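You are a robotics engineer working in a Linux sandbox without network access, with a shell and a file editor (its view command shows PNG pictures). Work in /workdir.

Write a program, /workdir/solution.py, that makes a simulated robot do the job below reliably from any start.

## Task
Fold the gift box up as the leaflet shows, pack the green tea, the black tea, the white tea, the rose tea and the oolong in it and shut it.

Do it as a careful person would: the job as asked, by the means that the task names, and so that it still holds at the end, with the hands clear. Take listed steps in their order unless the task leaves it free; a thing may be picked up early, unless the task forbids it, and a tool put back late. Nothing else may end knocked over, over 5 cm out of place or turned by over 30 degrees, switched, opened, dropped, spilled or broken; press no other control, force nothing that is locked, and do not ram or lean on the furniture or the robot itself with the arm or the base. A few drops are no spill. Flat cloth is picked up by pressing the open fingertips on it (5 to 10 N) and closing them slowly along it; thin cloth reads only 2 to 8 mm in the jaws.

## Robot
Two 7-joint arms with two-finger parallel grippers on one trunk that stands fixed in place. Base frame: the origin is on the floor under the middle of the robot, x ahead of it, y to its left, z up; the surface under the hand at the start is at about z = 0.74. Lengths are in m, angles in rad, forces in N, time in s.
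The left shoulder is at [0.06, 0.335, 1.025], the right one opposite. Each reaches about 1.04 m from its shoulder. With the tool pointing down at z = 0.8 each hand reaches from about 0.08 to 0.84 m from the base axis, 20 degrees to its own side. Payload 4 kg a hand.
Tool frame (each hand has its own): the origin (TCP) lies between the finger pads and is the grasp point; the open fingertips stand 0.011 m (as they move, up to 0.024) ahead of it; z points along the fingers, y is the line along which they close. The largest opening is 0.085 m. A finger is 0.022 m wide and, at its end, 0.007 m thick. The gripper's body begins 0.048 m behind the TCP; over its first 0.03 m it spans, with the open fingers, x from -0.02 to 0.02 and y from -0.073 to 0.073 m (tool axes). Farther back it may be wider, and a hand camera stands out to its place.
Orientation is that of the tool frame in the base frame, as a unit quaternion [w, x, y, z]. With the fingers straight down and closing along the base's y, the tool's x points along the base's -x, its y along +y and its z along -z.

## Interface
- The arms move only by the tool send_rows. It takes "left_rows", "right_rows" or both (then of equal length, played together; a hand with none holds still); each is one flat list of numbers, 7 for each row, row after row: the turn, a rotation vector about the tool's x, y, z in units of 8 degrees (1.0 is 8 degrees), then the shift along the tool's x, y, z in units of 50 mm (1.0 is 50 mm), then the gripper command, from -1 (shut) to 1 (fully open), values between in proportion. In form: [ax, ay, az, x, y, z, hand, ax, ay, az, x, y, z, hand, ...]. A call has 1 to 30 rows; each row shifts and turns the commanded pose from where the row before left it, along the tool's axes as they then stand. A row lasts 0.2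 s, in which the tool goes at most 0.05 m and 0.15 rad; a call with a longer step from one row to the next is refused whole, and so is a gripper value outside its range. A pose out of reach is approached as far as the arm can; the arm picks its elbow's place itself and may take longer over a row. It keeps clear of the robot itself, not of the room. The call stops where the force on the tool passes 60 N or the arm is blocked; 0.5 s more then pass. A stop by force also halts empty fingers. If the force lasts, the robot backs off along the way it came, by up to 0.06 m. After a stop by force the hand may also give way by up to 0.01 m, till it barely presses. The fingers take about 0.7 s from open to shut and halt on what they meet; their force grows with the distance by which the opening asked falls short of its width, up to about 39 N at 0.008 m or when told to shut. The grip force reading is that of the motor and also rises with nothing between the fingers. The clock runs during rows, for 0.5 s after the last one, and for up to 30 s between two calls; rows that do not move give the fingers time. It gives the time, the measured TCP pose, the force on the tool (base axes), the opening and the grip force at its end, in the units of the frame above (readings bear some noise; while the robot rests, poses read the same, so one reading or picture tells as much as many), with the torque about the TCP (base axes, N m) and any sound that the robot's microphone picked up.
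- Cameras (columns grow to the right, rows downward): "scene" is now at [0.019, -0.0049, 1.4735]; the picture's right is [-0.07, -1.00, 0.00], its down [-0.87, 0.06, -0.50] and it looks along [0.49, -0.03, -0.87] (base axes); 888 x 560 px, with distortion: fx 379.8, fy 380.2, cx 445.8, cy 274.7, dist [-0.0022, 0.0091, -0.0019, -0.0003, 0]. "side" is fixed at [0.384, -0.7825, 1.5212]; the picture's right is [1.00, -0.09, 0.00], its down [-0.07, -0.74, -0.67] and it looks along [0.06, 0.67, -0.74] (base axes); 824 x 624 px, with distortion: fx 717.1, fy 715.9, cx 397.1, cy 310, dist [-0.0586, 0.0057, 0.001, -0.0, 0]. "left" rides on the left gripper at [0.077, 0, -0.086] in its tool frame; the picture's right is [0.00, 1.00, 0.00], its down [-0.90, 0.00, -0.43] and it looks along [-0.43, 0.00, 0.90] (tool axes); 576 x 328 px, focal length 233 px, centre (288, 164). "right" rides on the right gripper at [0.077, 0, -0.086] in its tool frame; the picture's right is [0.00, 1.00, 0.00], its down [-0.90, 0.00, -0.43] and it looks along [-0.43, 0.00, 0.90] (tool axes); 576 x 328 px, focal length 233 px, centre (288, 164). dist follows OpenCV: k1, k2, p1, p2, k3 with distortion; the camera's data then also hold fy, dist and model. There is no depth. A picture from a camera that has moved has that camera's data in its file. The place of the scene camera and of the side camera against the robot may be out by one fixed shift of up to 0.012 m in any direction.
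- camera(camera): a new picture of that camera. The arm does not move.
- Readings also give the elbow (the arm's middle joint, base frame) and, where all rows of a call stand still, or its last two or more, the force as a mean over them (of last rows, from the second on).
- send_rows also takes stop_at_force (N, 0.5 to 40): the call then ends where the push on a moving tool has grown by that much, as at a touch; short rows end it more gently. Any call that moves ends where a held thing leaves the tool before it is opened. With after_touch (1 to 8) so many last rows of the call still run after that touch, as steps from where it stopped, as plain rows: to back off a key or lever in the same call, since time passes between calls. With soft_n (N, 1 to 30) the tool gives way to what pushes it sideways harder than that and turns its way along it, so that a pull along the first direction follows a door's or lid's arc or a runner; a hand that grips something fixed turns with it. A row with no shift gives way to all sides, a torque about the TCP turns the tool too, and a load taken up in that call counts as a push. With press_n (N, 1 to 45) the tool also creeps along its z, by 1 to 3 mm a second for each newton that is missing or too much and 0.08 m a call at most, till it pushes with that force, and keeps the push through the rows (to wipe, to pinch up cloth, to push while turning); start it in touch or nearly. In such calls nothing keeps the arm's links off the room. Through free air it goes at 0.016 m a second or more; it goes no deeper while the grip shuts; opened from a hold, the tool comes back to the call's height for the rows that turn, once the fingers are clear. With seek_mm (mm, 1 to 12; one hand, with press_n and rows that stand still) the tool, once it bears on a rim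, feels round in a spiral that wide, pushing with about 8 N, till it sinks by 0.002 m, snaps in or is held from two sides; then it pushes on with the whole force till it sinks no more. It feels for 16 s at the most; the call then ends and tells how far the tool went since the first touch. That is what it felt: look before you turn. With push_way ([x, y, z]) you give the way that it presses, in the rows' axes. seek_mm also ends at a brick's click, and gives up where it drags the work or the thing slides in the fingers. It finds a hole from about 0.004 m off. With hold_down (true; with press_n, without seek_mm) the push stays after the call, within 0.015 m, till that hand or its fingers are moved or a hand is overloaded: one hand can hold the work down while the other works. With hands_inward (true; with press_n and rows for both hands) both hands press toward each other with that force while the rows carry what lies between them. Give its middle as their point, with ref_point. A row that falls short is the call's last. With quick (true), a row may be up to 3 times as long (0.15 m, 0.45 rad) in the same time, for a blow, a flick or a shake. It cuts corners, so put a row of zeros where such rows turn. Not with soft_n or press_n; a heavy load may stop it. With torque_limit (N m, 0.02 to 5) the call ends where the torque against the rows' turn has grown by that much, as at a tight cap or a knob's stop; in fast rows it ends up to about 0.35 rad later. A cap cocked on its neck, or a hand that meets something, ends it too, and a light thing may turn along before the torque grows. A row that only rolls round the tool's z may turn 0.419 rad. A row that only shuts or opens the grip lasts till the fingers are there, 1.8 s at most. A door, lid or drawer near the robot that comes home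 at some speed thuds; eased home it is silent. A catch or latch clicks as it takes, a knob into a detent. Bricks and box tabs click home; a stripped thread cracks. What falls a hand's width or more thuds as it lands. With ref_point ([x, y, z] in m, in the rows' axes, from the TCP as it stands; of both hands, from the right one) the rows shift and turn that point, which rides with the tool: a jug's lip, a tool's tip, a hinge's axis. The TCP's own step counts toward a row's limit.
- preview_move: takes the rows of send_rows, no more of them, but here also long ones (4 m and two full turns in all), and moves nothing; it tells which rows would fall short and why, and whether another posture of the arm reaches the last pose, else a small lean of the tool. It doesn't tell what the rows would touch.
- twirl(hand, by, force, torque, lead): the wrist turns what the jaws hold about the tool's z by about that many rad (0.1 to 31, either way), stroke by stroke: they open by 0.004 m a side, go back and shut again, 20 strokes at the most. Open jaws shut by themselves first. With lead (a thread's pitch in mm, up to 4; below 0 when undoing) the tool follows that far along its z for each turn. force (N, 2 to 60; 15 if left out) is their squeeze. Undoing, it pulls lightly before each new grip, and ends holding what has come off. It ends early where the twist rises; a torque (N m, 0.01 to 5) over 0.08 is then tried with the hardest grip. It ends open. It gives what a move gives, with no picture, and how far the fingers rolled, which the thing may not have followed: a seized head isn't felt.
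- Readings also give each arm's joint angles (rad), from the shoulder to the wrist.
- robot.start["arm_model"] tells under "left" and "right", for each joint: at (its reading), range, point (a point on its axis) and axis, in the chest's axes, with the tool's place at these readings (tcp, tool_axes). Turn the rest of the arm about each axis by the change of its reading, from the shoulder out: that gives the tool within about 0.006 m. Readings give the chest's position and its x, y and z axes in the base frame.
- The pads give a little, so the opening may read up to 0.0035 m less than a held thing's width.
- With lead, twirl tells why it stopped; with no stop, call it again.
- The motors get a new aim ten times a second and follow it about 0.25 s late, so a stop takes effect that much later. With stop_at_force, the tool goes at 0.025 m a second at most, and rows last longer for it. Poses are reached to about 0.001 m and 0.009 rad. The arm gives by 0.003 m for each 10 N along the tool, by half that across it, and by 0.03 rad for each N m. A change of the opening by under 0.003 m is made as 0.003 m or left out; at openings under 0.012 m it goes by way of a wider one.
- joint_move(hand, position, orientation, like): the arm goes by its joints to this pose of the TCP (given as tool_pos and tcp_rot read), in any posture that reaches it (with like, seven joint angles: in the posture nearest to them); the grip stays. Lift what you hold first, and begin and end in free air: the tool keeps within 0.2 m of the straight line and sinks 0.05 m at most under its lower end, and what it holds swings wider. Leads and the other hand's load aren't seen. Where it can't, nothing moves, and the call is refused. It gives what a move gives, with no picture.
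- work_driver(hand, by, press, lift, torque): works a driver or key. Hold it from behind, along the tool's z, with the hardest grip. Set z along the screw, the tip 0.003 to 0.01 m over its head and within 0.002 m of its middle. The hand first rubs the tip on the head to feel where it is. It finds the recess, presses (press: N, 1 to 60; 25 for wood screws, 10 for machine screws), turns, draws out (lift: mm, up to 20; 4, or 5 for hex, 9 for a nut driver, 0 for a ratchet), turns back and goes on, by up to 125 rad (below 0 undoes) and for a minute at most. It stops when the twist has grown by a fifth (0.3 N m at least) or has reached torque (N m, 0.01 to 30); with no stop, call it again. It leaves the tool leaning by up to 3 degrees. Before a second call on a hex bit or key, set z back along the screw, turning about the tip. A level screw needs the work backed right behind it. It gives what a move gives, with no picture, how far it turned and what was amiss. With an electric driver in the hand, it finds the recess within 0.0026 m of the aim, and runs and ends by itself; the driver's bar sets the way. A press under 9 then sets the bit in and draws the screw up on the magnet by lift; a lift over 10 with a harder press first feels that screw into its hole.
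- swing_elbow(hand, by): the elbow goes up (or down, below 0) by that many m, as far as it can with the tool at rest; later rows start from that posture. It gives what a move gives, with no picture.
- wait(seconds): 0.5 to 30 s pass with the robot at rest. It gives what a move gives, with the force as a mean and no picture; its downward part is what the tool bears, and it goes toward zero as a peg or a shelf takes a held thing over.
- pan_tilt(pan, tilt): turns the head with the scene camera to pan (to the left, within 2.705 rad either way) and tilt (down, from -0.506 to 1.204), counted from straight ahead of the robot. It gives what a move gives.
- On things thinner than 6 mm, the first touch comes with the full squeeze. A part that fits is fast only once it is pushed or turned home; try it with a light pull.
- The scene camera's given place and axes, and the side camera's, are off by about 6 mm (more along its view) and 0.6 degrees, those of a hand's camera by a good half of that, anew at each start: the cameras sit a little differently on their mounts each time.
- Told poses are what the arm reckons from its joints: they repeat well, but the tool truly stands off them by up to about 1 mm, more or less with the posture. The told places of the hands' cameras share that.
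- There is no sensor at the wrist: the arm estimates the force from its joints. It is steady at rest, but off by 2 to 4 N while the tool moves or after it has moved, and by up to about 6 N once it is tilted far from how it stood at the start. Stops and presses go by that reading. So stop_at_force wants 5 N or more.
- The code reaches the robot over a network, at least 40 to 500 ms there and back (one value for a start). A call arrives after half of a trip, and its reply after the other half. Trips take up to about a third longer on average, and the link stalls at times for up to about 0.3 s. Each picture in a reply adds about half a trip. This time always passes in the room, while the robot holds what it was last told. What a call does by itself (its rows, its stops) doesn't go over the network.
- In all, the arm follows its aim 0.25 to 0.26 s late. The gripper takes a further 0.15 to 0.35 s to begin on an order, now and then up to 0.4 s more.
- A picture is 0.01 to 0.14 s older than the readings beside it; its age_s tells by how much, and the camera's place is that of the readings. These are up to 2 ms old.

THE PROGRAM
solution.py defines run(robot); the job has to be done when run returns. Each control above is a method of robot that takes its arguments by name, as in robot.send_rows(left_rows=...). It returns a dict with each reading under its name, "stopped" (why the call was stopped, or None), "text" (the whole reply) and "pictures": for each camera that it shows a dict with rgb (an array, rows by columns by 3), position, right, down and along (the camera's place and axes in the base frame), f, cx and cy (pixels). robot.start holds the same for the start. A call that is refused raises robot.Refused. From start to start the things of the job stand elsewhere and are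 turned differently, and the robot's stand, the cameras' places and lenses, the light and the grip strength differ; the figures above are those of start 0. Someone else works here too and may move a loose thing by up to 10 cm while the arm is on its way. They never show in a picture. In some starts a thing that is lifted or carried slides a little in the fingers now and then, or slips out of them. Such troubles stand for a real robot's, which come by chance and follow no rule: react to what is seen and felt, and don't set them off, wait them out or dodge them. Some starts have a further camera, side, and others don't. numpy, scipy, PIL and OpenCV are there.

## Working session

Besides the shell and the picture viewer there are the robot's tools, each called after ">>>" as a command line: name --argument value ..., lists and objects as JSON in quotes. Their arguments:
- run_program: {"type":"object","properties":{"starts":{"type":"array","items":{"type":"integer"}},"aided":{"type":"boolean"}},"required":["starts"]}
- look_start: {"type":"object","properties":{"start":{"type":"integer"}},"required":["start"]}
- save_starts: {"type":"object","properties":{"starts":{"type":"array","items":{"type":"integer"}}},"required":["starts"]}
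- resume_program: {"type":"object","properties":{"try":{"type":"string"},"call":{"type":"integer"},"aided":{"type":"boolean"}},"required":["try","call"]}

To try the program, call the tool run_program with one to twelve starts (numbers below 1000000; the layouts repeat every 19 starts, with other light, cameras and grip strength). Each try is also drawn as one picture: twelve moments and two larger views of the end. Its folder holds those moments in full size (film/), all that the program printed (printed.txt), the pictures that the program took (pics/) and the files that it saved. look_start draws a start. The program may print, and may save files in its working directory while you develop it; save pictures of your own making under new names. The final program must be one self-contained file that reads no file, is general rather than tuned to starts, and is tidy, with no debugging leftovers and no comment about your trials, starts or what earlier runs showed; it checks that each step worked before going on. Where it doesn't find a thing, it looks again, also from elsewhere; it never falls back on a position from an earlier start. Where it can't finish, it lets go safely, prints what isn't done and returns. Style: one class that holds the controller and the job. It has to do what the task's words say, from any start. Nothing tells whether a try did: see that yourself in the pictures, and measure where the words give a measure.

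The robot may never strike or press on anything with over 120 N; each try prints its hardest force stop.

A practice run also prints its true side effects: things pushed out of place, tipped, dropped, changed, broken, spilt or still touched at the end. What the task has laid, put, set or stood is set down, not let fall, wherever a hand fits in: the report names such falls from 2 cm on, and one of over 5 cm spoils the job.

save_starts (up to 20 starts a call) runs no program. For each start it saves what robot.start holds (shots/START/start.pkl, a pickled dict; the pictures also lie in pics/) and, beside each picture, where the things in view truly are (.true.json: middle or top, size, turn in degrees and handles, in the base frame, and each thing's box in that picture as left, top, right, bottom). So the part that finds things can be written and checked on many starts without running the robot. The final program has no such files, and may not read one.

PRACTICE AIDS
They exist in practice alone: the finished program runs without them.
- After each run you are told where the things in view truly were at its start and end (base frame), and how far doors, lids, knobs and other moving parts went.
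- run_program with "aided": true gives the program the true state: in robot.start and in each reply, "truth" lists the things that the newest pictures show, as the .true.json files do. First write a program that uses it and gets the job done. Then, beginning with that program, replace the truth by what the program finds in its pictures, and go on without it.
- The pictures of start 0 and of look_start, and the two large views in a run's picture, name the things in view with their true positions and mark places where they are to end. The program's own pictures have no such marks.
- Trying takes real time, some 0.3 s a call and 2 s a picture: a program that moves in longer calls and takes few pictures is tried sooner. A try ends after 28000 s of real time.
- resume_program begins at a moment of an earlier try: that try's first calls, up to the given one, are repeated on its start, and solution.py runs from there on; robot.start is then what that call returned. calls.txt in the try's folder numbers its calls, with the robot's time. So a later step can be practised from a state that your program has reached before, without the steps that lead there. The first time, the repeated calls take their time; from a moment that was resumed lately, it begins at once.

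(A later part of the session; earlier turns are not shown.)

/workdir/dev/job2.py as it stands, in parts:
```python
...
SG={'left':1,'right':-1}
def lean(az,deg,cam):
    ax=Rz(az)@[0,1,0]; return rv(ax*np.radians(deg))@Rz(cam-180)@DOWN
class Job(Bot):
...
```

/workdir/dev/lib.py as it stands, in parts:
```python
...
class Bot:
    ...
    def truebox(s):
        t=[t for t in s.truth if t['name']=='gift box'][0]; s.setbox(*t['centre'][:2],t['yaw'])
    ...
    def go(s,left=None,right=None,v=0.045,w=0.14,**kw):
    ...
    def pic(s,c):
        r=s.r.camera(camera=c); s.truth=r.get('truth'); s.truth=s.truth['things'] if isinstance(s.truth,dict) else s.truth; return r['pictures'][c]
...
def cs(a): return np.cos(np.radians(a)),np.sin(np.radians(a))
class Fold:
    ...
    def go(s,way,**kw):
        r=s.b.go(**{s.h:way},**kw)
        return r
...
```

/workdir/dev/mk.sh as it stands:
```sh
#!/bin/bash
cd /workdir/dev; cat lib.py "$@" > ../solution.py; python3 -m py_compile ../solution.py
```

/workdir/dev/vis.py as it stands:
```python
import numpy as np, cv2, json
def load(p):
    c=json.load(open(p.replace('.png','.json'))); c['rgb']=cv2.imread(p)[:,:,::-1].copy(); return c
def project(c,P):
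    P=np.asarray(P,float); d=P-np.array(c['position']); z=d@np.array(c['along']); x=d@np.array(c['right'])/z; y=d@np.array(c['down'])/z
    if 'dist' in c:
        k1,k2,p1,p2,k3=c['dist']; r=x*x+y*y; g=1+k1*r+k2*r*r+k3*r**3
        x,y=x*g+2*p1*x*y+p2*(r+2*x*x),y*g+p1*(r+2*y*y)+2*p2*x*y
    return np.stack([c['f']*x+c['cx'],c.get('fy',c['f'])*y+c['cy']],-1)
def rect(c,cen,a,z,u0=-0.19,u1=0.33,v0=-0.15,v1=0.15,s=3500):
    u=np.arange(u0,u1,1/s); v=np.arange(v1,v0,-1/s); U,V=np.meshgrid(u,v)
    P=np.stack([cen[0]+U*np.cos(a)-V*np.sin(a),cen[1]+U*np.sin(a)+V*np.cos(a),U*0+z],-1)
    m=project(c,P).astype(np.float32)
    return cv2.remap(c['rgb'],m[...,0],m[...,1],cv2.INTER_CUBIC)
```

View /workdir/runs/064_start12/film.png

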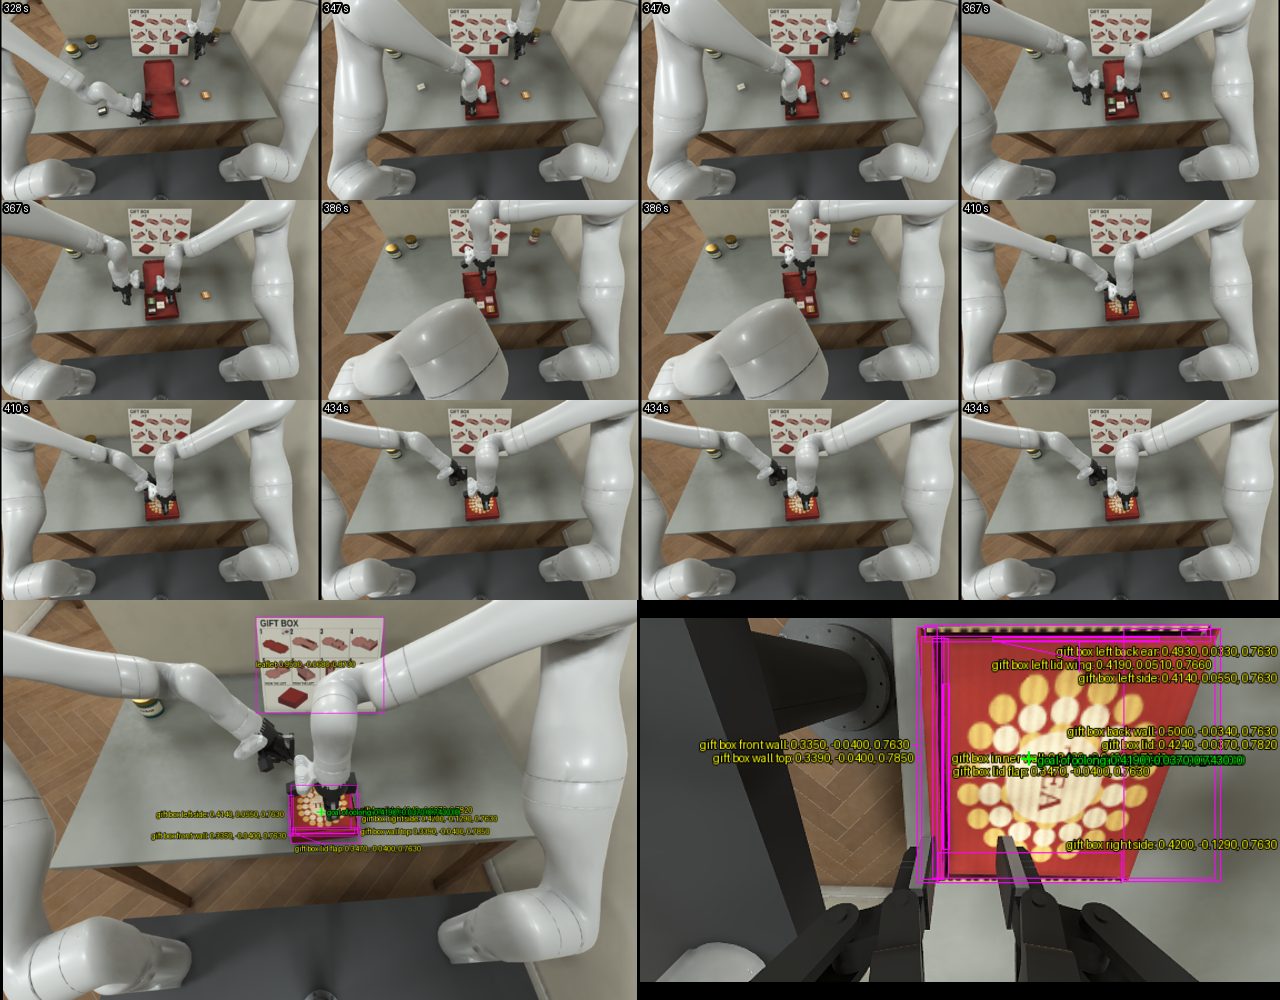

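```bash
cd /workdir
python3 dev/top.py; cat dev/top.py; cat shots/12/pics/000_right.json; python3 -c "
import pickle
s=pickle.load(open('shots/12/start.pkl','rb')); print({k:(v if k not in('pictures','arm_model','text') else '...') for k,v in s.items()}); print({k:(v if k!='rgb' else v.shape) for k,v in s['pictures']['scene'].items()}); print(s['arm_model']['left'])"
```

```text
import sys; sys.path.insert(0,'/workdir/dev')
from vis import *
ims=[]
for i in range(19):
    c=load(f'/workdir/shots/{i}/pics/000_scene.png')
    x=np.arange(1.0,0.12,-0.003); y=np.arange(0.56,-0.56,-0.003); Y,X=np.meshgrid(y,x)
    m=project(c,np.stack([X,Y,X*0+0.74],-1)).astype(np.float32)
    im=cv2.remap(c['rgb'],m[...,0],m[...,1],cv2.INTER_LINEAR)[:,:,::-1].copy()
    for xx in (0.2,0.3,0.7,0.8):
        r=int((1.0-xx)/0.003); im[r,::3]=(255,255,0)
    im[::3,int(0.56/0.003)]=(255,255,0)
    cv2.putText(im,str(i),(4,20),0,0.7,(0,255,255),2); ims.append(im)
ims.append(ims[0]*0)
cv2.imwrite('/tmp/m.png',np.vstack([np.hstack(ims[k:k+5]) for k in range(0,20,5)]))
{"position": [0.4446, -0.1549, 1.1128], "right": [0.0005, 1.0, 0.0027], "down": [0.9023, -0.0015, 0.4312], "along": [0.4312, 0.0023, -0.9023], "f": 232.6, "cx": 288.0, "cy": 164.0, "age_s": 0.053}{'stopped': None, 'text': '...', 'time_s': 0.0, 'left_tool_pos': [0.4135, 0.203, 1.0783], 'left_tcp_rot': [0.0, 0.001, 1.0, 0.001], 'left_force': [0.0, 0.0, 0.0], 'left_ft_torque': [0.0, 0.0, 0.0], 'left_grip_width': 0.0851, 'left_grip_force': 0.0, 'left_joint angles': [0.014, 0.18, -0.398, 1.573, 0.072, 1.405, 2.724], 'left_elbow': [0.133, 0.3351, 1.4391], 'right_tool_pos': [0.5206, -0.1544, 1.0273], 'right_tcp_rot': [0.0, 0.001, 1.0, 0.002], 'right_force': [0.0, 0.0, 0.0], 'right_ft_torque': [0.0, 0.0, 0.0], 'right_grip_width': 0.0851, 'right_grip_force':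 0.1, 'right_joint angles': [-0.045, 0.55, -0.707, 1.309, 0.349, 1.405, 2.498], 'right_elbow': [0.2757, -0.3469, 1.3861], 'chest position': [-0.0002, 0.0, 1.0249], 'chest axes': [[1.0, -0.0004, 0.0], [0.0004, 1.0, 0.0], [0.0, 0.0, 1.0]], 'head pan, tilt': [-0.068, 1.014], 'pictures': '...', 'arm_model': '...'}
{'position': array([ 0.022 , -0.0053,  1.4765]), 'right': array([-0.0684, -0.9977,  0.    ]), 'down': array([-0.8469,  0.0581, -0.5285]), 'along': array([ 0.5273, -0.0362, -0.8489]), 'f': 392.6, 'cx': 445.8, 'cy': 274.7, 'fy': 393.0, 'dist': array([-0.0022,  0.0091, -0.0019, -0.0003,  0.    ]), 'model': 'radial', 'age_s': 0.05, 'rgb': (560, 888, 3)}
{'at': [0.01484, 0.17907, -0.39776, 1.57219, 0.07138, 1.40429, 2.72411], 'range': [[-3.05433, 3.05433], [-2.19911, 2.19911], [-3.05433, 3.05433], [0.03491, 2.53073], [-3.05433, 3.05433], [-2.04204, 2.04204], [-3.05433, 3.05433]], 'point': [[0.06, 0.33, -0.1284], [0.0601, 0.3354, 0.0], [0.0976, 0.3412, 0.207], [0.1326, 0.3348, 0.4145], [0.3179, 0.2454, 0.3804], [0.4133, 0.2028, 0.3629], [0.4133, 0.2029, 0.1954]], 'axis': [[0.0, 0.0, -1.0], [0.0148, 0.9999, 0.0], [0.1781, -0.0026, 0.984], [0.3948, 0.9162, -0.069], [0.9011, -0.4007, -0.1655], [0.4065, 0.9136, 0.0014], [0.0007, 0.0012, -1.0]], 'slides': [False, False, False, False, False, False, False], 'tcp': [0.4134, 0.203, 0.0534], 'tool_axes': [[-1.0, 0.0012, -0.0007], [0.0012, 1.0, 0.0012], [0.0007, 0.0012, -1.0]]}
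```

View /tmp/m.png

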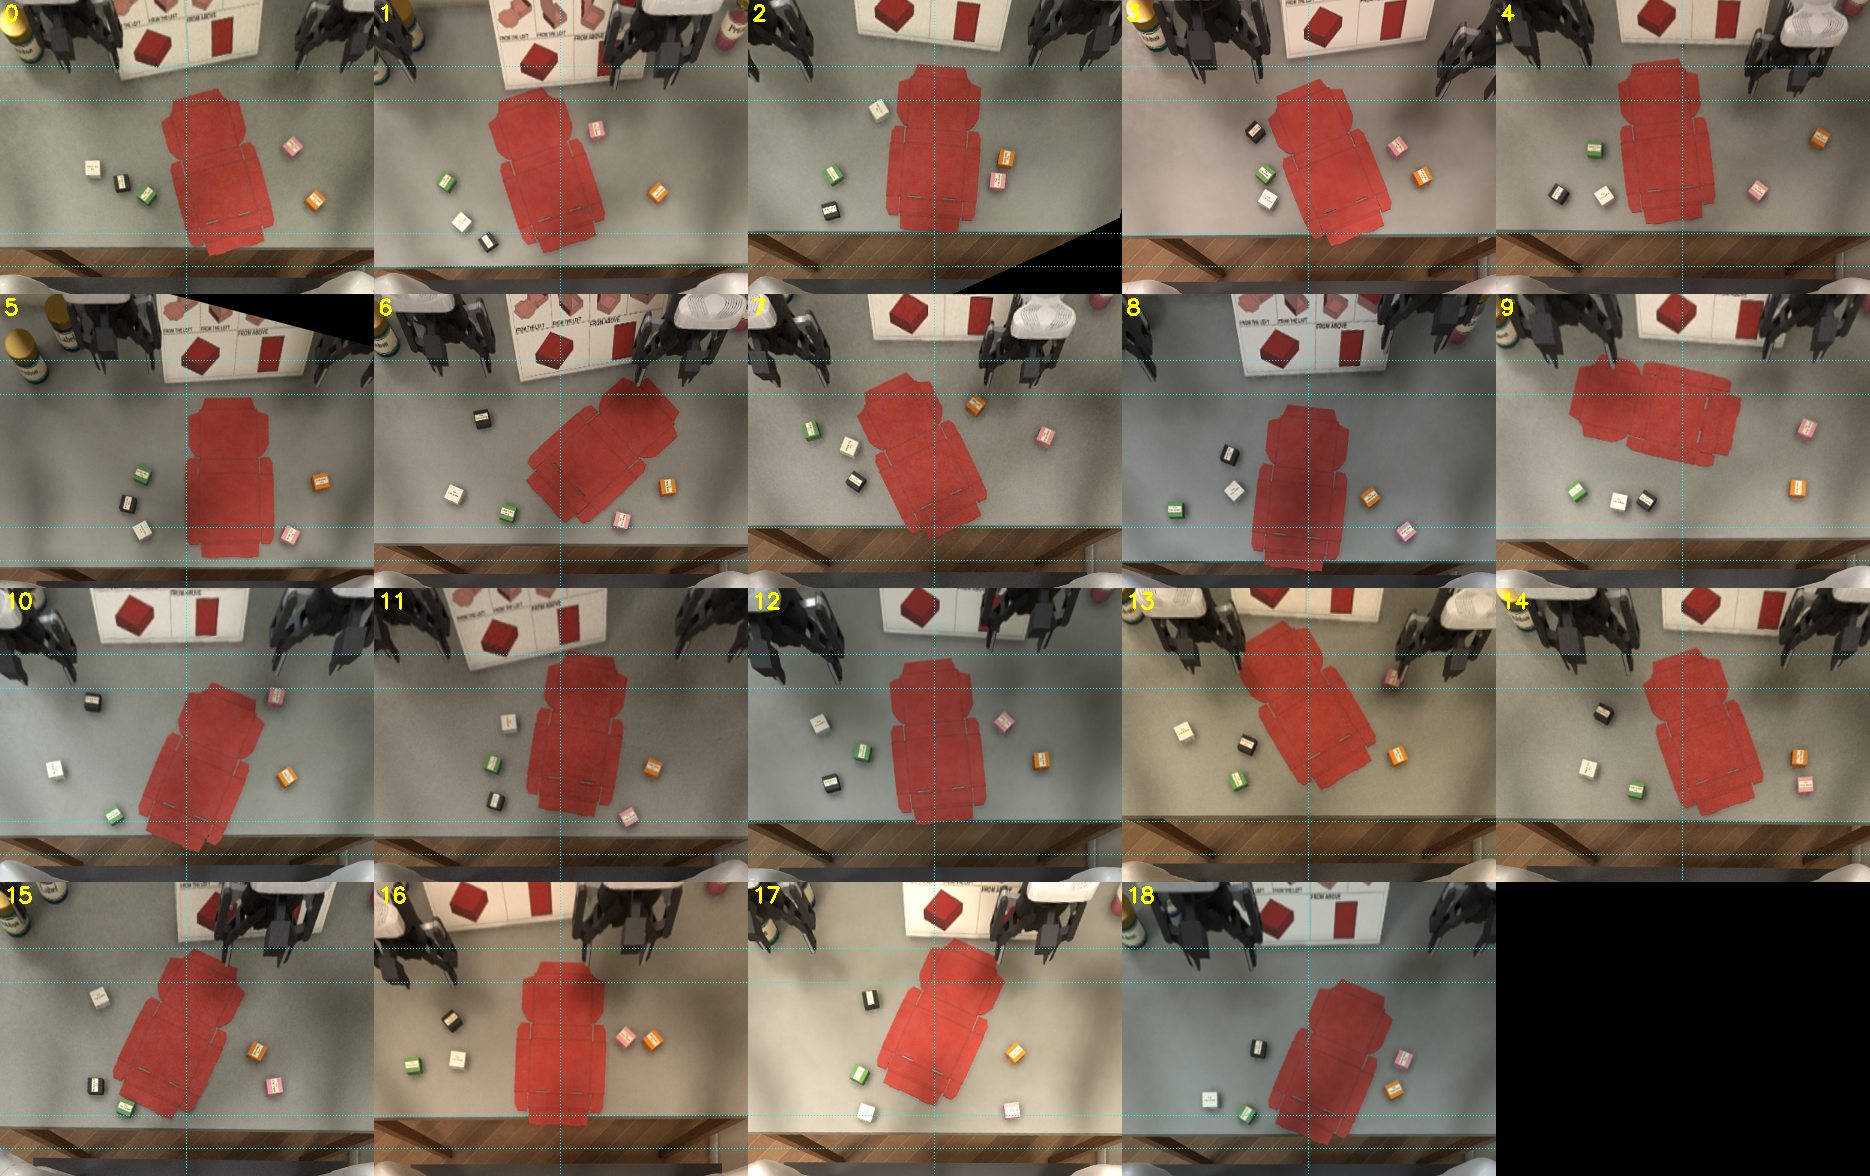

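```bash
cd /workdir; python3 - <<'EOF'
import json,pickle,numpy as np
for i in range(19):
    d=json.load(open(f'shots/{i}/pics/000_scene.true.json')); d=d['things'] if isinstance(d,dict) else d
    s=pickle.load(open(f'shots/{i}/start.pkl','rb'))
    b=[t for t in d if t['name']=='gift box'][0]
    others=[(t['name'],t['centre'][:2],t.get('size'),t.get('yaw')) for t in d if 'tea' not in t['name'] and 'gift' not in t['name'] and t['name']!='oolong']
    print(i,b['centre'],list(s['pictures']),s['head pan, tilt'],s['chest position'],others)
EOF
ls runs/018_start12/pics runs/002_start0/pics runs/003_start0/pics| head -60
```

```text
0 [0.417, -0.114, 0.741] ['scene', 'right', 'left', 'side'] [-0.065, 1.052] [0.0001, -0.0001, 1.0249] []
1 [0.433, 0.034, 0.741] ['scene', 'right', 'left', 'side'] [-0.162, 1.201] [-0.0002, 0.0, 1.0246] []
2 [0.479, 0.016, 0.741] ['scene', 'right', 'left', 'side'] [0.417, 0.878] [0.0002, -0.0001, 1.0248] []
3 [0.46, -0.075, 0.741] ['scene', 'right', 'left', 'side'] [0.134, 1.121] [0.0, -0.0001, 1.0249] []
4 [0.508, 0.051, 0.741] ['scene', 'right', 'left', 'side'] [0.087, 1.016] [0.0002, 0.0001, 1.0249] []
5 [0.409, -0.12, 0.741] ['scene', 'right', 'left', 'side'] [-0.255, 1.201] [-0.0002, -0.0001, 1.0247] []
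6 [0.498, -0.086, 0.741] ['scene', 'right', 'left', 'side'] [-0.01, 1.016] [0.0001, 0.0001, 1.0248] []
7 [0.453, 0.01, 0.741] ['scene', 'right', 'left', 'side'] [0.03, 0.988] [-0.0002, 0.0001, 1.0248] []
8 [0.355, 0.021, 0.741] ['scene', 'right', 'left', 'side'] [0.178, 1.121] [-0.0001, -0.0001, 1.0247] []
9 [0.619, 0.017, 0.741] ['scene', 'right', 'left', 'side'] [0.047, 0.991] [-0.0001, 0.0, 1.0246] []
10 [0.394, -0.016, 0.741] ['scene', 'right', 'left', 'side'] [0.105, 1.026] [-0.0, -0.0, 1.0247] []
11 [0.498, -0.049, 0.741] ['scene', 'right', 'left', 'side'] [-0.127, 1.058] [0.0001, -0.0, 1.025] []
12 [0.471, -0.014, 0.741] ['scene', 'right', 'left', 'side'] [-0.068, 1.014] [-0.0002, 0.0, 1.0249] []
13 [0.57, -0.022, 0.741] ['scene', 'right', 'left', 'side'] [-0.007, 0.972] [-0.0001, -0.0002, 1.0246] []
14 [0.509, -0.079, 0.741] ['scene', 'right', 'left', 'side'] [-0.143, 1.025] [0.0001, -0.0001, 1.025] []
15 [0.473, 0.062, 0.741] ['scene', 'right', 'left', 'side'] [0.194, 1.025] [-0.0001, -0.0001, 1.0248] []
16 [0.452, 0.014, 0.741] ['scene', 'right', 'left', 'side'] [0.089, 1.011] [-0.0001, -0.0002, 1.0248] []
17 [0.527, 0.014, 0.741] ['scene', 'right', 'left', 'side'] [-0.077, 1.051] [0.0, -0.0, 1.0247] []
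18 [0.412, -0.052, 0.741] ['scene', 'right', 'left', 'side'] [0.038, 1.162] [-0.0, -0.0002, 1.0248] []
runs/002_start0/pics:
000_left.json
000_left.png
000_right.json
000_right.png
000_scene.json
000_scene.png
000_side.json
000_side.png
002_right.json
002_right.png
004_right.json
004_right.png
007_right.json
007_right.png
009_right.json
009_right.png
011_right.json
011_right.png
014_right.json
014_right.png
016_scene.json
016_scene.png

runs/003_start0/pics:
000_left.json
000_left.png
000_right.json
000_right.png
000_scene.json
000_scene.png
000_side.json
000_side.png
032_left.json
032_left.png
034_left.json
034_left.png
035_side.json
035_side.png
038_left.json
038_left.png
040_left.json
040_left.png

runs/018_start12/pics:
000_left.json
000_left.png
000_right.json
000_right.png
000_scene.json
000_scene.png
000_side.json
000_side.png
001_side.json
001_side.png
003_side.json
003_side.png
020_side.json
020_side.png
044_side.json
```

```bash
cd /workdir/dev; cat > d1.py <<'EOF'
def run(robot):
    j=Job(robot); out=[]
    def shot(c,tag):
        p=j.pic(c); out.append(dict(tag=tag,cam=c,pic=dict(p),truth=j.truth,read={k:v for k,v in j.last.items() if k.startswith(('left','right'))}))
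    def park(h,cam=180): return [(np.array([0.36,SG[h]*0.36,1.0]),lean(0,0,cam),0)]
    j.go(left=park('left'),right=park('right')); j.r.pan_tilt(pan=0,tilt=1.05); shot('scene','park'); j.truebox(); tr=j.truth
    m=j.O+j.B@[0.06,0,0]
    for h,cam in (('left',270),('right',90)):
        for a in (180,cam):
            j.go(**{h:[(np.array([m[0],m[1],0.955])+0.03*np.array([*cs(a),0]),lean(0,0,a),0)]}); shot(h,f'survey {a}')
        for t in tr:
            if ('tea' in t['name'] or t['name']=='oolong') and t['centre'][1]*SG[h]>0:
                a=cam+(t['yaw']+45)%90-45
                j.go(**{h:[(np.array([*t['centre'][:2],0.83]),lean(0,0,a),0.062)]}); shot(h,t['name'])
        j.go(**{h:[(np.array([0.4,SG[h]*0.3,0.95]),lean(0,0,cam),0)]+park(h)})
    shot('scene','park')
    pickle.dump(out,open('data.pkl','wb'))
EOF
./mk.sh job2.py d1.py
```

```text
(no output)
```

>>> run_program --starts '[17,8,9,13,2,12]' --aided true

```text
start 17: the program ran to its end; ended at 42 s after 24 calls; force stops 0; side effects: none; picture: runs/065_start17/film.png
truly, at the start (base frame, m): gift box middle [0.527, 0.014, 0.741], turned -114.0 degrees; green tea middle [0.424, 0.232, 0.748], turned 153.0 degrees; gift box inside top [0.528, 0.013, 0.743], turned -114.0 degrees; black tea middle [0.647, 0.199, 0.748], turned 10.0 degrees; white tea middle [0.309, 0.211, 0.748], turned 162.0 degrees; rose tea middle [0.318, -0.223, 0.748], turned 98.0 degrees; oolong middle [0.488, -0.233, 0.748], turned 134.0 degrees; gift box right back ear middle [0.574, -0.131, 0.741], turned to 0.0 degrees (shut 90.0, open 0.0); gift box right side middle [0.48, -0.089, 0.741], turned to 0.0 degrees (shut 90.0, open 0.0); gift box left front ear middle [0.477, 0.16, 0.741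], turned to -0.0 degrees (shut 90.0, open 0.0); gift box right lid wing middle [0.67, -0.164, 0.741], turned to 0.0 degrees (shut 90.0, open 0.0); gift box left side middle [0.573, 0.117, 0.741], turned to 0.0 degrees (shut 90.0, open 0.0); gift box back wall middle [0.621, -0.029, 0.741], turned to -0.0 degrees (shut 90.0, open 0.0); gift box right front ear middle [0.384, -0.045, 0.741], turned to -0.0 degrees (shut 90.0, open 0.0); gift box lid middle [0.71, -0.069, 0.741], turned to 0.0 degrees (shut 90.0, open 0.0); gift box left back ear middle [0.667, 0.075, 0.741], turned to 0.0 degrees (shut 90.0, open 0.0)
truly, at the end (base frame, m): gift box middle [0.527, 0.014, 0.741], turned -114.0 degrees; green tea middle [0.424, 0.232, 0.748], turned 153.0 degrees; gift box inside top [0.528, 0.013, 0.743], turned -114.0 degrees; black tea middle [0.647, 0.199, 0.748], turned 10.0 degrees; white tea middle [0.309, 0.211, 0.748], turned 162.0 degrees; rose tea middle [0.318, -0.223, 0.748], turned 98.0 degrees; oolong middle [0.488, -0.233, 0.748], turned 134.0 degrees; gift box left front ear middle [0.477, 0.16, 0.741], turned to -0.0 degrees (shut 90.0, open 0.0); gift box inner wall middle [0.388, 0.077, 0.741], turned to 0.0 degrees (shut 90.0, open 0.0); gift box right side middle [0.48, -0.089, 0.741], turned to 0.0 degrees (shut 90.0, open 0.0); gift box wall top middle [0.41, 0.067, 0.741], turned to -0.0 degrees (shut 90.0, open 0.0); gift box front wall middle [0.433, 0.057, 0.741], turned to -0.0 degrees (shut 90.0, open 0.0); gift box right back ear middle [0.574, -0.131, 0.741], turned to 0.0 degrees (shut 90.0, open 0.0); gift box right front ear middle [0.384, -0.045, 0.741], turned to -0.0 degrees (shut 90.0, open 0.0); gift box left side middle [0.573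, 0.117, 0.741], turned to 0.0 degrees (shut 90.0, open 0.0); gift box right lid wing middle [0.67, -0.164, 0.741], turned to 0.0 degrees (shut 90.0, open 0.0)
truly, parts that move: gift box right back ear turns from 90 (shut) to 0 (open) degrees: 0 at the start, 0 to 0 on the way, 0 at the end; gift box right side turns from 90 (shut) to 0 (open) degrees: 0 at the start, 0 to 0 on the way, 0 at the end; gift box left front ear turns from 90 (shut) to 0 (open) degrees: -0 at the start, -0 to -0 on the way, -0 at the end; gift box right lid wing turns from 90 (shut) to 0 (open) degrees: 0 at the start, 0 to 0 on the way, 0 at the end; gift box left side turns from 90 (shut) to 0 (open) degrees: 0 at the start, 0 to 0 on the way, 0 at the end; gift box back wall turns from 90 (shut) to 0 (open) degrees: -0 at the start, -0 to -0 on the way, -0 at the end; gift box right front ear turns from 90 (shut) to 0 (open) degrees: -0 at the start, -0 to -0 on the way, -0 at the end; gift box lid turns from 90 (shut) to 0 (open) degrees: 0 at the start, 0 to 0 on the way, 0 at the end

start 8: the program ran to its end; ended at 39 s after 24 calls; force stops 0; side effects: none; picture: runs/065_start8/film.png
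truly, at the start (base frame, m): gift box middle [0.355, 0.021, 0.741], turned -96.0 degrees; green tea middle [0.353, 0.386, 0.748], turned 90.0 degrees; gift box inside top [0.357, 0.021, 0.743], turned -96.0 degrees; black tea middle [0.516, 0.228, 0.748], turned -21.0 degrees; white tea middle [0.408, 0.212, 0.748], turned 135.0 degrees; rose tea middle [0.289, -0.293, 0.748], turned -51.0 degrees; oolong middle [0.39, -0.188, 0.748], turned 128.0 degrees; gift box right lid wing middle [0.546, -0.104, 0.741], turned to 0.0 degrees (shut 90.0, open 0.0); gift box right back ear middle [0.445, -0.102, 0.741], turned to 0.0 degrees (shut 90.0, open 0.0); gift box lid middle [0.555, -0.001, 0.741], turned to 0.0 degrees (shut 90.0, open 0.0); gift box right side middle [0.343, -0.091, 0.741], turned to 0.0 degrees (shut 90.0, open 0.0); gift box back wall middle [0.458, 0.01, 0.741], turned to -0.0 degrees (shut 90.0, open 0.0); gift box left back ear middle [0.47, 0.122, 0.741], turned to 0.0 degrees (shut 90.0, open 0.0); gift box left side middle [0.368, 0.134, 0.741], turned to 0.0 degrees (shut 90.0, open 0.0); gift box lid flap middle [0.648, -0.012, 0.741], turned to 0.0 degrees (shut 90.0, open 0.0); gift box left lid wing middle [0.57, 0.101, 0.741], turned to 0.0 degrees (shut 90.0, open 0.0)
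truly, at the end (base frame, m): gift box middle [0.355, 0.021, 0.741], turned -96.0 degrees; green tea middle [0.353, 0.386, 0.748], turned 90.0 degrees; gift box inside top [0.357, 0.021, 0.743], turned -96.0 degrees; black tea middle [0.516, 0.228, 0.748], turned -21.0 degrees; white tea middle [0.408, 0.212, 0.748], turned 135.0 degrees; rose tea middle [0.289, -0.293, 0.748], turned -51.0 degrees; oolong middle [0.39, -0.188, 0.748], turned 128.0 degrees; gift box left side middle [0.368, 0.134, 0.741], turned to 0.0 degrees (shut 90.0, open 0.0); gift box left front ear middle [0.263, 0.145, 0.741], turned to -0.0 degrees (shut 90.0, open 0.0); gift box left back ear middle [0.47, 0.122, 0.741], turned to 0.0 degrees (shut 90.0, open 0.0); gift box right side middle [0.343, -0.091, 0.741], turned to 0.0 degrees (shut 90.0, open 0.0); gift box right back ear middle [0.445, -0.102, 0.741], turned to 0.0 degrees (shut 90.0, open 0.0); gift box right front ear middle [0.238, -0.079, 0.741], turned to -0.0 degrees (shut 90.0, open 0.0); gift box right lid wing middle [0.546, -0.104, 0.741], turned to 0.0 degrees (shut 90.0, open 0.0); gift box left lid wing middle [0.57, 0.101, 0.741], turned to 0.0 degrees (shut 90.0, open 0.0); gift box front wall middle [0.253, 0.033, 0.741], turned to -0.0 degrees (shut 90.0, open 0.0)
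truly, parts that move: gift box right lid wing turns from 90 (shut) to 0 (open) degrees: 0 at the start, 0 to 0 on the way, 0 at the end; gift box right back ear turns from 90 (shut) to 0 (open) degrees: 0 at the start, 0 to 0 on the way, 0 at the end; gift box lid turns from 90 (shut) to 0 (open) degrees: 0 at the start, 0 to 0 on the way, 0 at the end; gift box right side turns from 90 (shut) to 0 (open) degrees: 0 at the start, 0 to 0 on the way, 0 at the end; gift box back wall turns from 90 (shut) to 0 (open) degrees: -0 at the start, -0 to -0 on the way, -0 at the end; gift box left back ear turns from 90 (shut) to 0 (open) degrees: 0 at the start, 0 to 0 on the way, 0 at the end; gift box left side turns from 90 (shut) to 0 (open) degrees: 0 at the start, 0 to 0 on the way, 0 at the end; gift box lid flap turns from 90 (shut) to 0 (open) degrees: 0 at the start, 0 to 0 on the way, 0 at the end

start 9: the program ran to its end; ended at 31 s after 17 calls; force stops 0; side effects: none; picture: runs/065_start9/film.png
truly, at the start (base frame, m): gift box middle [0.619, 0.017, 0.741], turned -13.0 degrees; green tea middle [0.39, 0.313, 0.748], turned 127.0 degrees; gift box inside top [0.619, 0.019, 0.743], turned -13.0 degrees; black tea middle [0.362, 0.109, 0.748], turned 55.0 degrees; white tea middle [0.357, 0.188, 0.748], turned 77.0 degrees; rose tea middle [0.565, -0.356, 0.748], turned 156.0 degrees; oolong middle [0.394, -0.329, 0.748], turned -4.0 degrees; gift box inner wall middle [0.585, -0.131, 0.741], turned to 0.0 degrees (shut 90.0, open 0.0); gift box wall top middle [0.59, -0.108, 0.741], turned to -0.0 degrees (shut 90.0, open 0.0); gift box left front ear middle [0.485, -0.06, 0.741], turned to -0.0 degrees (shut 90.0, open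 0.0); gift box front wall middle [0.596, -0.083, 0.741], turned to -0.0 degrees (shut 90.0, open 0.0); gift box right front ear middle [0.705, -0.111, 0.741], turned to -0.0 degrees (shut 90.0, open 0.0); gift box left back ear middle [0.532, 0.143, 0.741], turned to 0.0 degrees (shut 90.0, open 0.0); gift box left side middle [0.509, 0.043, 0.741], turned to 0.0 degrees (shut 90.0, open 0.0); gift box left lid wing middle [0.564, 0.239, 0.741], turned to 0.0 degrees (shut 90.0, open 0.0); gift box right side middle [0.729, -0.008, 0.741], turned to 0.0 degrees (shut 90.0, open 0.0)
truly, at the end (base frame, m): gift box middle [0.619, 0.017, 0.741], turned -13.0 degrees; green tea middle [0.39, 0.313, 0.748], turned 127.0 degrees; gift box inside top [0.619, 0.019, 0.743], turned -13.0 degrees; black tea middle [0.362, 0.109, 0.748], turned 55.0 degrees; white tea middle [0.357, 0.188, 0.748], turned 77.0 degrees; rose tea middle [0.565, -0.356, 0.748], turned 156.0 degrees; oolong middle [0.394, -0.329, 0.748], turned -4.0 degrees; gift box back wall middle [0.642, 0.118, 0.741], turned to -0.0 degrees (shut 90.0, open 0.0); gift box left back ear middle [0.532, 0.143, 0.741], turned to 0.0 degrees (shut 90.0, open 0.0); gift box left side middle [0.509, 0.043, 0.741], turned to 0.0 degrees (shut 90.0, open 0.0); gift box lid middle [0.664, 0.213, 0.741], turned to 0.0 degrees (shut 90.0, open 0.0); gift box right back ear middle [0.752, 0.092, 0.741], turned to 0.0 degrees (shut 90.0, open 0.0); gift box right side middle [0.729, -0.008, 0.741], turned to 0.0 degrees (shut 90.0, open 0.0); gift box left lid wing middle [0.564, 0.239, 0.741], turned to 0.0 degrees (shut 90.0, open 0.0); gift box front wall middle [0.596, -0.083, 0.741], turned to -0.0 degrees (shut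 90.0, open 0.0); gift box right lid wing middle [0.766, 0.193, 0.741], turned to 0.0 degrees (shut 90.0, open 0.0)
truly, parts that move: gift box inner wall turns from 90 (shut) to 0 (open) degrees: 0 at the start, 0 to 0 on the way, 0 at the end; gift box wall top turns from 90 (shut) to 0 (open) degrees: -0 at the start, -0 to -0 on the way, -0 at the end; gift box left front ear turns from 90 (shut) to 0 (open) degrees: -0 at the start, -0 to -0 on the way, -0 at the end; gift box front wall turns from 90 (shut) to 0 (open) degrees: -0 at the start, -0 to -0 on the way, -0 at the end; gift box right front ear turns from 90 (shut) to 0 (open) degrees: -0 at the start, -0 to -0 on the way, -0 at the end; gift box left back ear turns from 90 (shut) to 0 (open) degrees: 0 at the start, 0 to 0 on the way, 0 at the end; gift box left side turns from 90 (shut) to 0 (open) degrees: 0 at the start, 0 to 0 on the way, 0 at the end; gift box left lid wing turns from 90 (shut) to 0 (open) degrees: 0 at the start, 0 to 0 on the way, 0 at the end
  REACH ['right hand out of reach, approached as far as the arm can: row 7 (row 7: joint 4 at its end (1 is at the shoulder); short by 0.005 m and 0.14 rad)']

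start 13: the program ran to its end; ended at 44 s after 24 calls; force stops 0; side effects: none; picture: runs/065_start13/film.png
truly, at the start (base frame, m): gift box middle [0.57, -0.022, 0.741], turned -59.0 degrees; green tea middle [0.402, 0.208, 0.748], turned 24.0 degrees; gift box inside top [0.572, -0.021, 0.743], turned -59.0 degrees; black tea middle [0.506, 0.18, 0.748], turned -114.0 degrees; white tea middle [0.541, 0.363, 0.748], turned 116.0 degrees; rose tea middle [0.693, -0.244, 0.748], turned 160.0 degrees; oolong middle [0.472, -0.256, 0.748], turned -156.0 degrees; gift box right front ear middle [0.537, -0.172, 0.741], turned to -0.0 degrees (shut 90.0, open 0.0); gift box left back ear middle [0.601, 0.128, 0.741], turned to 0.0 degrees (shut 90.0, open 0.0); gift box left side middle [0.513, 0.076, 0.741], turned to 0.0 degrees (shut 90.0, open 0.0); gift box inner wall middle [0.439, -0.099, 0.741], turned to 0.0 degrees (shut 90.0, open 0.0); gift box wall top middle [0.46, -0.087, 0.741], turned to -0.0 degrees (shut 90.0, open 0.0); gift box front wall middle [0.482, -0.074, 0.741], turned to -0.0 degrees (shut 90.0, open 0.0); gift box right side middle [0.628, -0.119, 0.741], turned to 0.0 degrees (shut 90.0, open 0.0); gift box left lid wing middle [0.693, 0.171, 0.741], turned to 0.0 degrees (shut 90.0, open 0.0); gift box left front ear middle [0.422, 0.022, 0.741], turned to -0.0 degrees (shut 90.0, open 0.0)
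truly, at the end (base frame, m): gift box middle [0.57, -0.022, 0.741], turned -59.0 degrees; green tea middle [0.402, 0.208, 0.748], turned 24.0 degrees; gift box inside top [0.572, -0.021, 0.743], turned -59.0 degrees; black tea middle [0.506, 0.18, 0.748], turned -114.0 degrees; white tea middle [0.541, 0.363, 0.748], turned 116.0 degrees; rose tea middle [0.693, -0.244, 0.748], turned 160.0 degrees; oolong middle [0.472, -0.256, 0.748], turned -156.0 degrees; gift box right front ear middle [0.537, -0.172, 0.741], turned to -0.0 degrees (shut 90.0, open 0.0); gift box inner wall middle [0.439, -0.099, 0.741], turned to 0.0 degrees (shut 90.0, open 0.0); gift box wall top middle [0.46, -0.087, 0.741], turned to -0.0 degrees (shut 90.0, open 0.0); gift box front wall middle [0.482, -0.074, 0.741], turned to -0.0 degrees (shut 90.0, open 0.0); gift box left side middle [0.513, 0.076, 0.741], turned to 0.0 degrees (shut 90.0, open 0.0); gift box left back ear middle [0.601, 0.128, 0.741], turned to 0.0 degrees (shut 90.0, open 0.0); gift box left front ear middle [0.422, 0.022, 0.741], turned to -0.0 degrees (shut 90.0, open 0.0); gift box right side middle [0.628, -0.119, 0.741], turned to 0.0 degrees (shut 90.0, open 0.0)
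truly, parts that move: gift box right front ear turns from 90 (shut) to 0 (open) degrees: -0 at the start, -0 to -0 on the way, -0 at the end; gift box left back ear turns from 90 (shut) to 0 (open) degrees: 0 at the start, 0 to 0 on the way, 0 at the end; gift box left side turns from 90 (shut) to 0 (open) degrees: 0 at the start, 0 to 0 on the way, 0 at the end; gift box inner wall turns from 90 (shut) to 0 (open) degrees: 0 at the start, 0 to 0 on the way, 0 at the end; gift box wall top turns from 90 (shut) to 0 (open) degrees: -0 at the start, -0 to -0 on the way, -0 at the end; gift box front wall turns from 90 (shut) to 0 (open) degrees: -0 at the start, -0 to -0 on the way, -0 at the end; gift box right side turns from 90 (shut) to 0 (open) degrees: 0 at the start, 0 to 0 on the way, 0 at the end; gift box left lid wing turns from 90 (shut) to 0 (open) degrees: 0 at the start, 0 to 0 on the way, 0 at the end

start 2: the program ran to its end; ended at 42 s after 24 calls; force stops 0; side effects: none; picture: runs/065_start2/film.png
truly, at the start (base frame, m): gift box middle [0.479, 0.016, 0.741], turned -94.0 degrees; green tea middle [0.466, 0.309, 0.748], turned 33.0 degrees; gift box inside top [0.481, 0.016, 0.743], turned -94.0 degrees; black tea middle [0.361, 0.317, 0.748], turned -75.0 degrees; white tea middle [0.653, 0.175, 0.748], turned -148.0 degrees; rose tea middle [0.448, -0.171, 0.748], turned 175.0 degrees; oolong middle [0.514, -0.195, 0.748], turned -10.0 degrees; gift box right side middle [0.471, -0.097, 0.741], turned to 0.0 degrees (shut 90.0, open 0.0); gift box right back ear middle [0.573, -0.104, 0.741], turned to 0.0 degrees (shut 90.0, open 0.0); gift box right front ear middle [0.366, -0.089, 0.741], turned to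 -0.0 degrees (shut 90.0, open 0.0); gift box right lid wing middle [0.675, -0.102, 0.741], turned to 0.0 degrees (shut 90.0, open 0.0); gift box left side middle [0.488, 0.129, 0.741], turned to 0.0 degrees (shut 90.0, open 0.0); gift box left front ear middle [0.383, 0.137, 0.741], turned to -0.0 degrees (shut 90.0, open 0.0); gift box back wall middle [0.582, 0.008, 0.741], turned to -0.0 degrees (shut 90.0, open 0.0); gift box left back ear middle [0.59, 0.121, 0.741], turned to 0.0 degrees (shut 90.0, open 0.0); gift box front wall middle [0.376, 0.024, 0.741], turned to -0.0 degrees (shut 90.0, open 0.0)
truly, at the end (base frame, m): gift box middle [0.479, 0.016, 0.741], turned -94.0 degrees; green tea middle [0.466, 0.309, 0.748], turned 33.0 degrees; gift box inside top [0.481, 0.016, 0.743], turned -94.0 degrees; black tea middle [0.361, 0.317, 0.748], turned -75.0 degrees; white tea middle [0.653, 0.175, 0.748], turned -148.0 degrees; rose tea middle [0.448, -0.171, 0.748], turned 175.0 degrees; oolong middle [0.514, -0.195, 0.748], turned -10.0 degrees; gift box left front ear middle [0.383, 0.137, 0.741], turned to -0.0 degrees (shut 90.0, open 0.0); gift box left side middle [0.488, 0.129, 0.741], turned to 0.0 degrees (shut 90.0, open 0.0); gift box right front ear middle [0.366, -0.089, 0.741], turned to -0.0 degrees (shut 90.0, open 0.0); gift box right side middle [0.471, -0.097, 0.741], turned to 0.0 degrees (shut 90.0, open 0.0); gift box left back ear middle [0.59, 0.121, 0.741], turned to 0.0 degrees (shut 90.0, open 0.0); gift box right back ear middle [0.573, -0.104, 0.741], turned to 0.0 degrees (shut 90.0, open 0.0); gift box inner wall middle [0.327, 0.027, 0.741], turned to -0.0 degrees (shut 90.0, open 0.0); gift box wall top middle [0.351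, 0.026, 0.741], turned to -0.0 degrees (shut 90.0, open 0.0); gift box front wall middle [0.376, 0.024, 0.741], turned to -0.0 degrees (shut 90.0, open 0.0)
truly, parts that move: gift box right side turns from 90 (shut) to 0 (open) degrees: 0 at the start, 0 to 0 on the way, 0 at the end; gift box right back ear turns from 90 (shut) to 0 (open) degrees: 0 at the start, 0 to 0 on the way, 0 at the end; gift box right front ear turns from 90 (shut) to 0 (open) degrees: -0 at the start, -0 to -0 on the way, -0 at the end; gift box right lid wing turns from 90 (shut) to 0 (open) degrees: 0 at the start, 0 to 0 on the way, 0 at the end; gift box left side turns from 90 (shut) to 0 (open) degrees: 0 at the start, 0 to 0 on the way, 0 at the end; gift box left front ear turns from 90 (shut) to 0 (open) degrees: -0 at the start, -0 to -0 on the way, -0 at the end; gift box back wall turns from 90 (shut) to 0 (open) degrees: -0 at the start, -0 to -0 on the way, -0 at the end; gift box left back ear turns from 90 (shut) to 0 (open) degrees: 0 at the start, 0 to 0 on the way, 0 at the end

start 12: the program ran to its end; ended at 36 s after 24 calls; force stops 0; side effects: none; picture: runs/065_start12/film.png
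truly, at the start (base frame, m): gift box middle [0.471, -0.014, 0.741], turned -84.0 degrees; green tea middle [0.501, 0.21, 0.748], turned 168.0 degrees; gift box inside top [0.473, -0.014, 0.743], turned -84.0 degrees; black tea middle [0.411, 0.303, 0.748], turned -75.0 degrees; white tea middle [0.583, 0.335, 0.748], turned 116.0 degrees; rose tea middle [0.588, -0.208, 0.748], turned -134.0 degrees; oolong middle [0.475, -0.318, 0.748], turned -174.0 degrees; gift box right side middle [0.482, -0.126, 0.741], turned to 0.0 degrees (shut 90.0, open 0.0); gift box right back ear middle [0.584, -0.116, 0.741], turned to 0.0 degrees (shut 90.0, open 0.0); gift box right front ear middle [0.378, -0.137, 0.741], turned to -0.0 degrees (shut 90.0, open 0.0); gift box back wall middle [0.574, -0.004, 0.741], turned to -0.0 degrees (shut 90.0, open 0.0); gift box right lid wing middle [0.685, -0.097, 0.741], turned to 0.0 degrees (shut 90.0, open 0.0); gift box front wall middle [0.368, -0.024, 0.741], turned to -0.0 degrees (shut 90.0, open 0.0); gift box left side middle [0.46, 0.099, 0.741], turned to 0.0 degrees (shut 90.0, open 0.0); gift box wall top middle [0.344, -0.027, 0.741], turned to -0.0 degrees (shut 90.0, open 0.0); gift box lid middle [0.671, 0.006, 0.741], turned to 0.0 degrees (shut 90.0, open 0.0)
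truly, at the end (base frame, m): gift box middle [0.471, -0.014, 0.741], turned -84.0 degrees; green tea middle [0.501, 0.21, 0.748], turned 168.0 degrees; gift box inside top [0.473, -0.014, 0.743], turned -84.0 degrees; black tea middle [0.411, 0.303, 0.748], turned -75.0 degrees; white tea middle [0.583, 0.335, 0.748], turned 116.0 degrees; rose tea middle [0.588, -0.208, 0.748], turned -134.0 degrees; oolong middle [0.475, -0.318, 0.748], turned -174.0 degrees; gift box right front ear middle [0.378, -0.137, 0.741], turned to -0.0 degrees (shut 90.0, open 0.0); gift box right side middle [0.482, -0.126, 0.741], turned to 0.0 degrees (shut 90.0, open 0.0); gift box left front ear middle [0.355, 0.088, 0.741], turned to -0.0 degrees (shut 90.0, open 0.0); gift box left side middle [0.46, 0.099, 0.741], turned to 0.0 degrees (shut 90.0, open 0.0); gift box left back ear middle [0.562, 0.109, 0.741], turned to 0.0 degrees (shut 90.0, open 0.0); gift box right back ear middle [0.584, -0.116, 0.741], turned to 0.0 degrees (shut 90.0, open 0.0); gift box inner wall middle [0.319, -0.029, 0.741], turned to -0.0 degrees (shut 90.0, open 0.0); gift box wall top middle [0.344, -0.027, 0.741], turned to -0.0 degrees (shut 90.0, open 0.0); gift box front wall middle [0.368, -0.024, 0.741], turned to -0.0 degrees (shut 90.0, open 0.0)
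truly, parts that move: gift box right side turns from 90 (shut) to 0 (open) degrees: 0 at the start, 0 to 0 on the way, 0 at the end; gift box right back ear turns from 90 (shut) to 0 (open) degrees: 0 at the start, 0 to 0 on the way, 0 at the end; gift box right front ear turns from 90 (shut) to 0 (open) degrees: -0 at the start, -0 to -0 on the way, -0 at the end; gift box back wall turns from 90 (shut) to 0 (open) degrees: -0 at the start, -0 to -0 on the way, -0 at the end; gift box right lid wing turns from 90 (shut) to 0 (open) degrees: 0 at the start, 0 to 0 on the way, 0 at the end; gift box front wall turns from 90 (shut) to 0 (open) degrees: -0 at the start, -0 to -0 on the way, -0 at the end; gift box left side turns from 90 (shut) to 0 (open) degrees: 0 at the start, 0 to 0 on the way, 0 at the end; gift box wall top turns from 90 (shut) to 0 (open) degrees: -0 at the start, -0 to -0 on the way, -0 at the end
```

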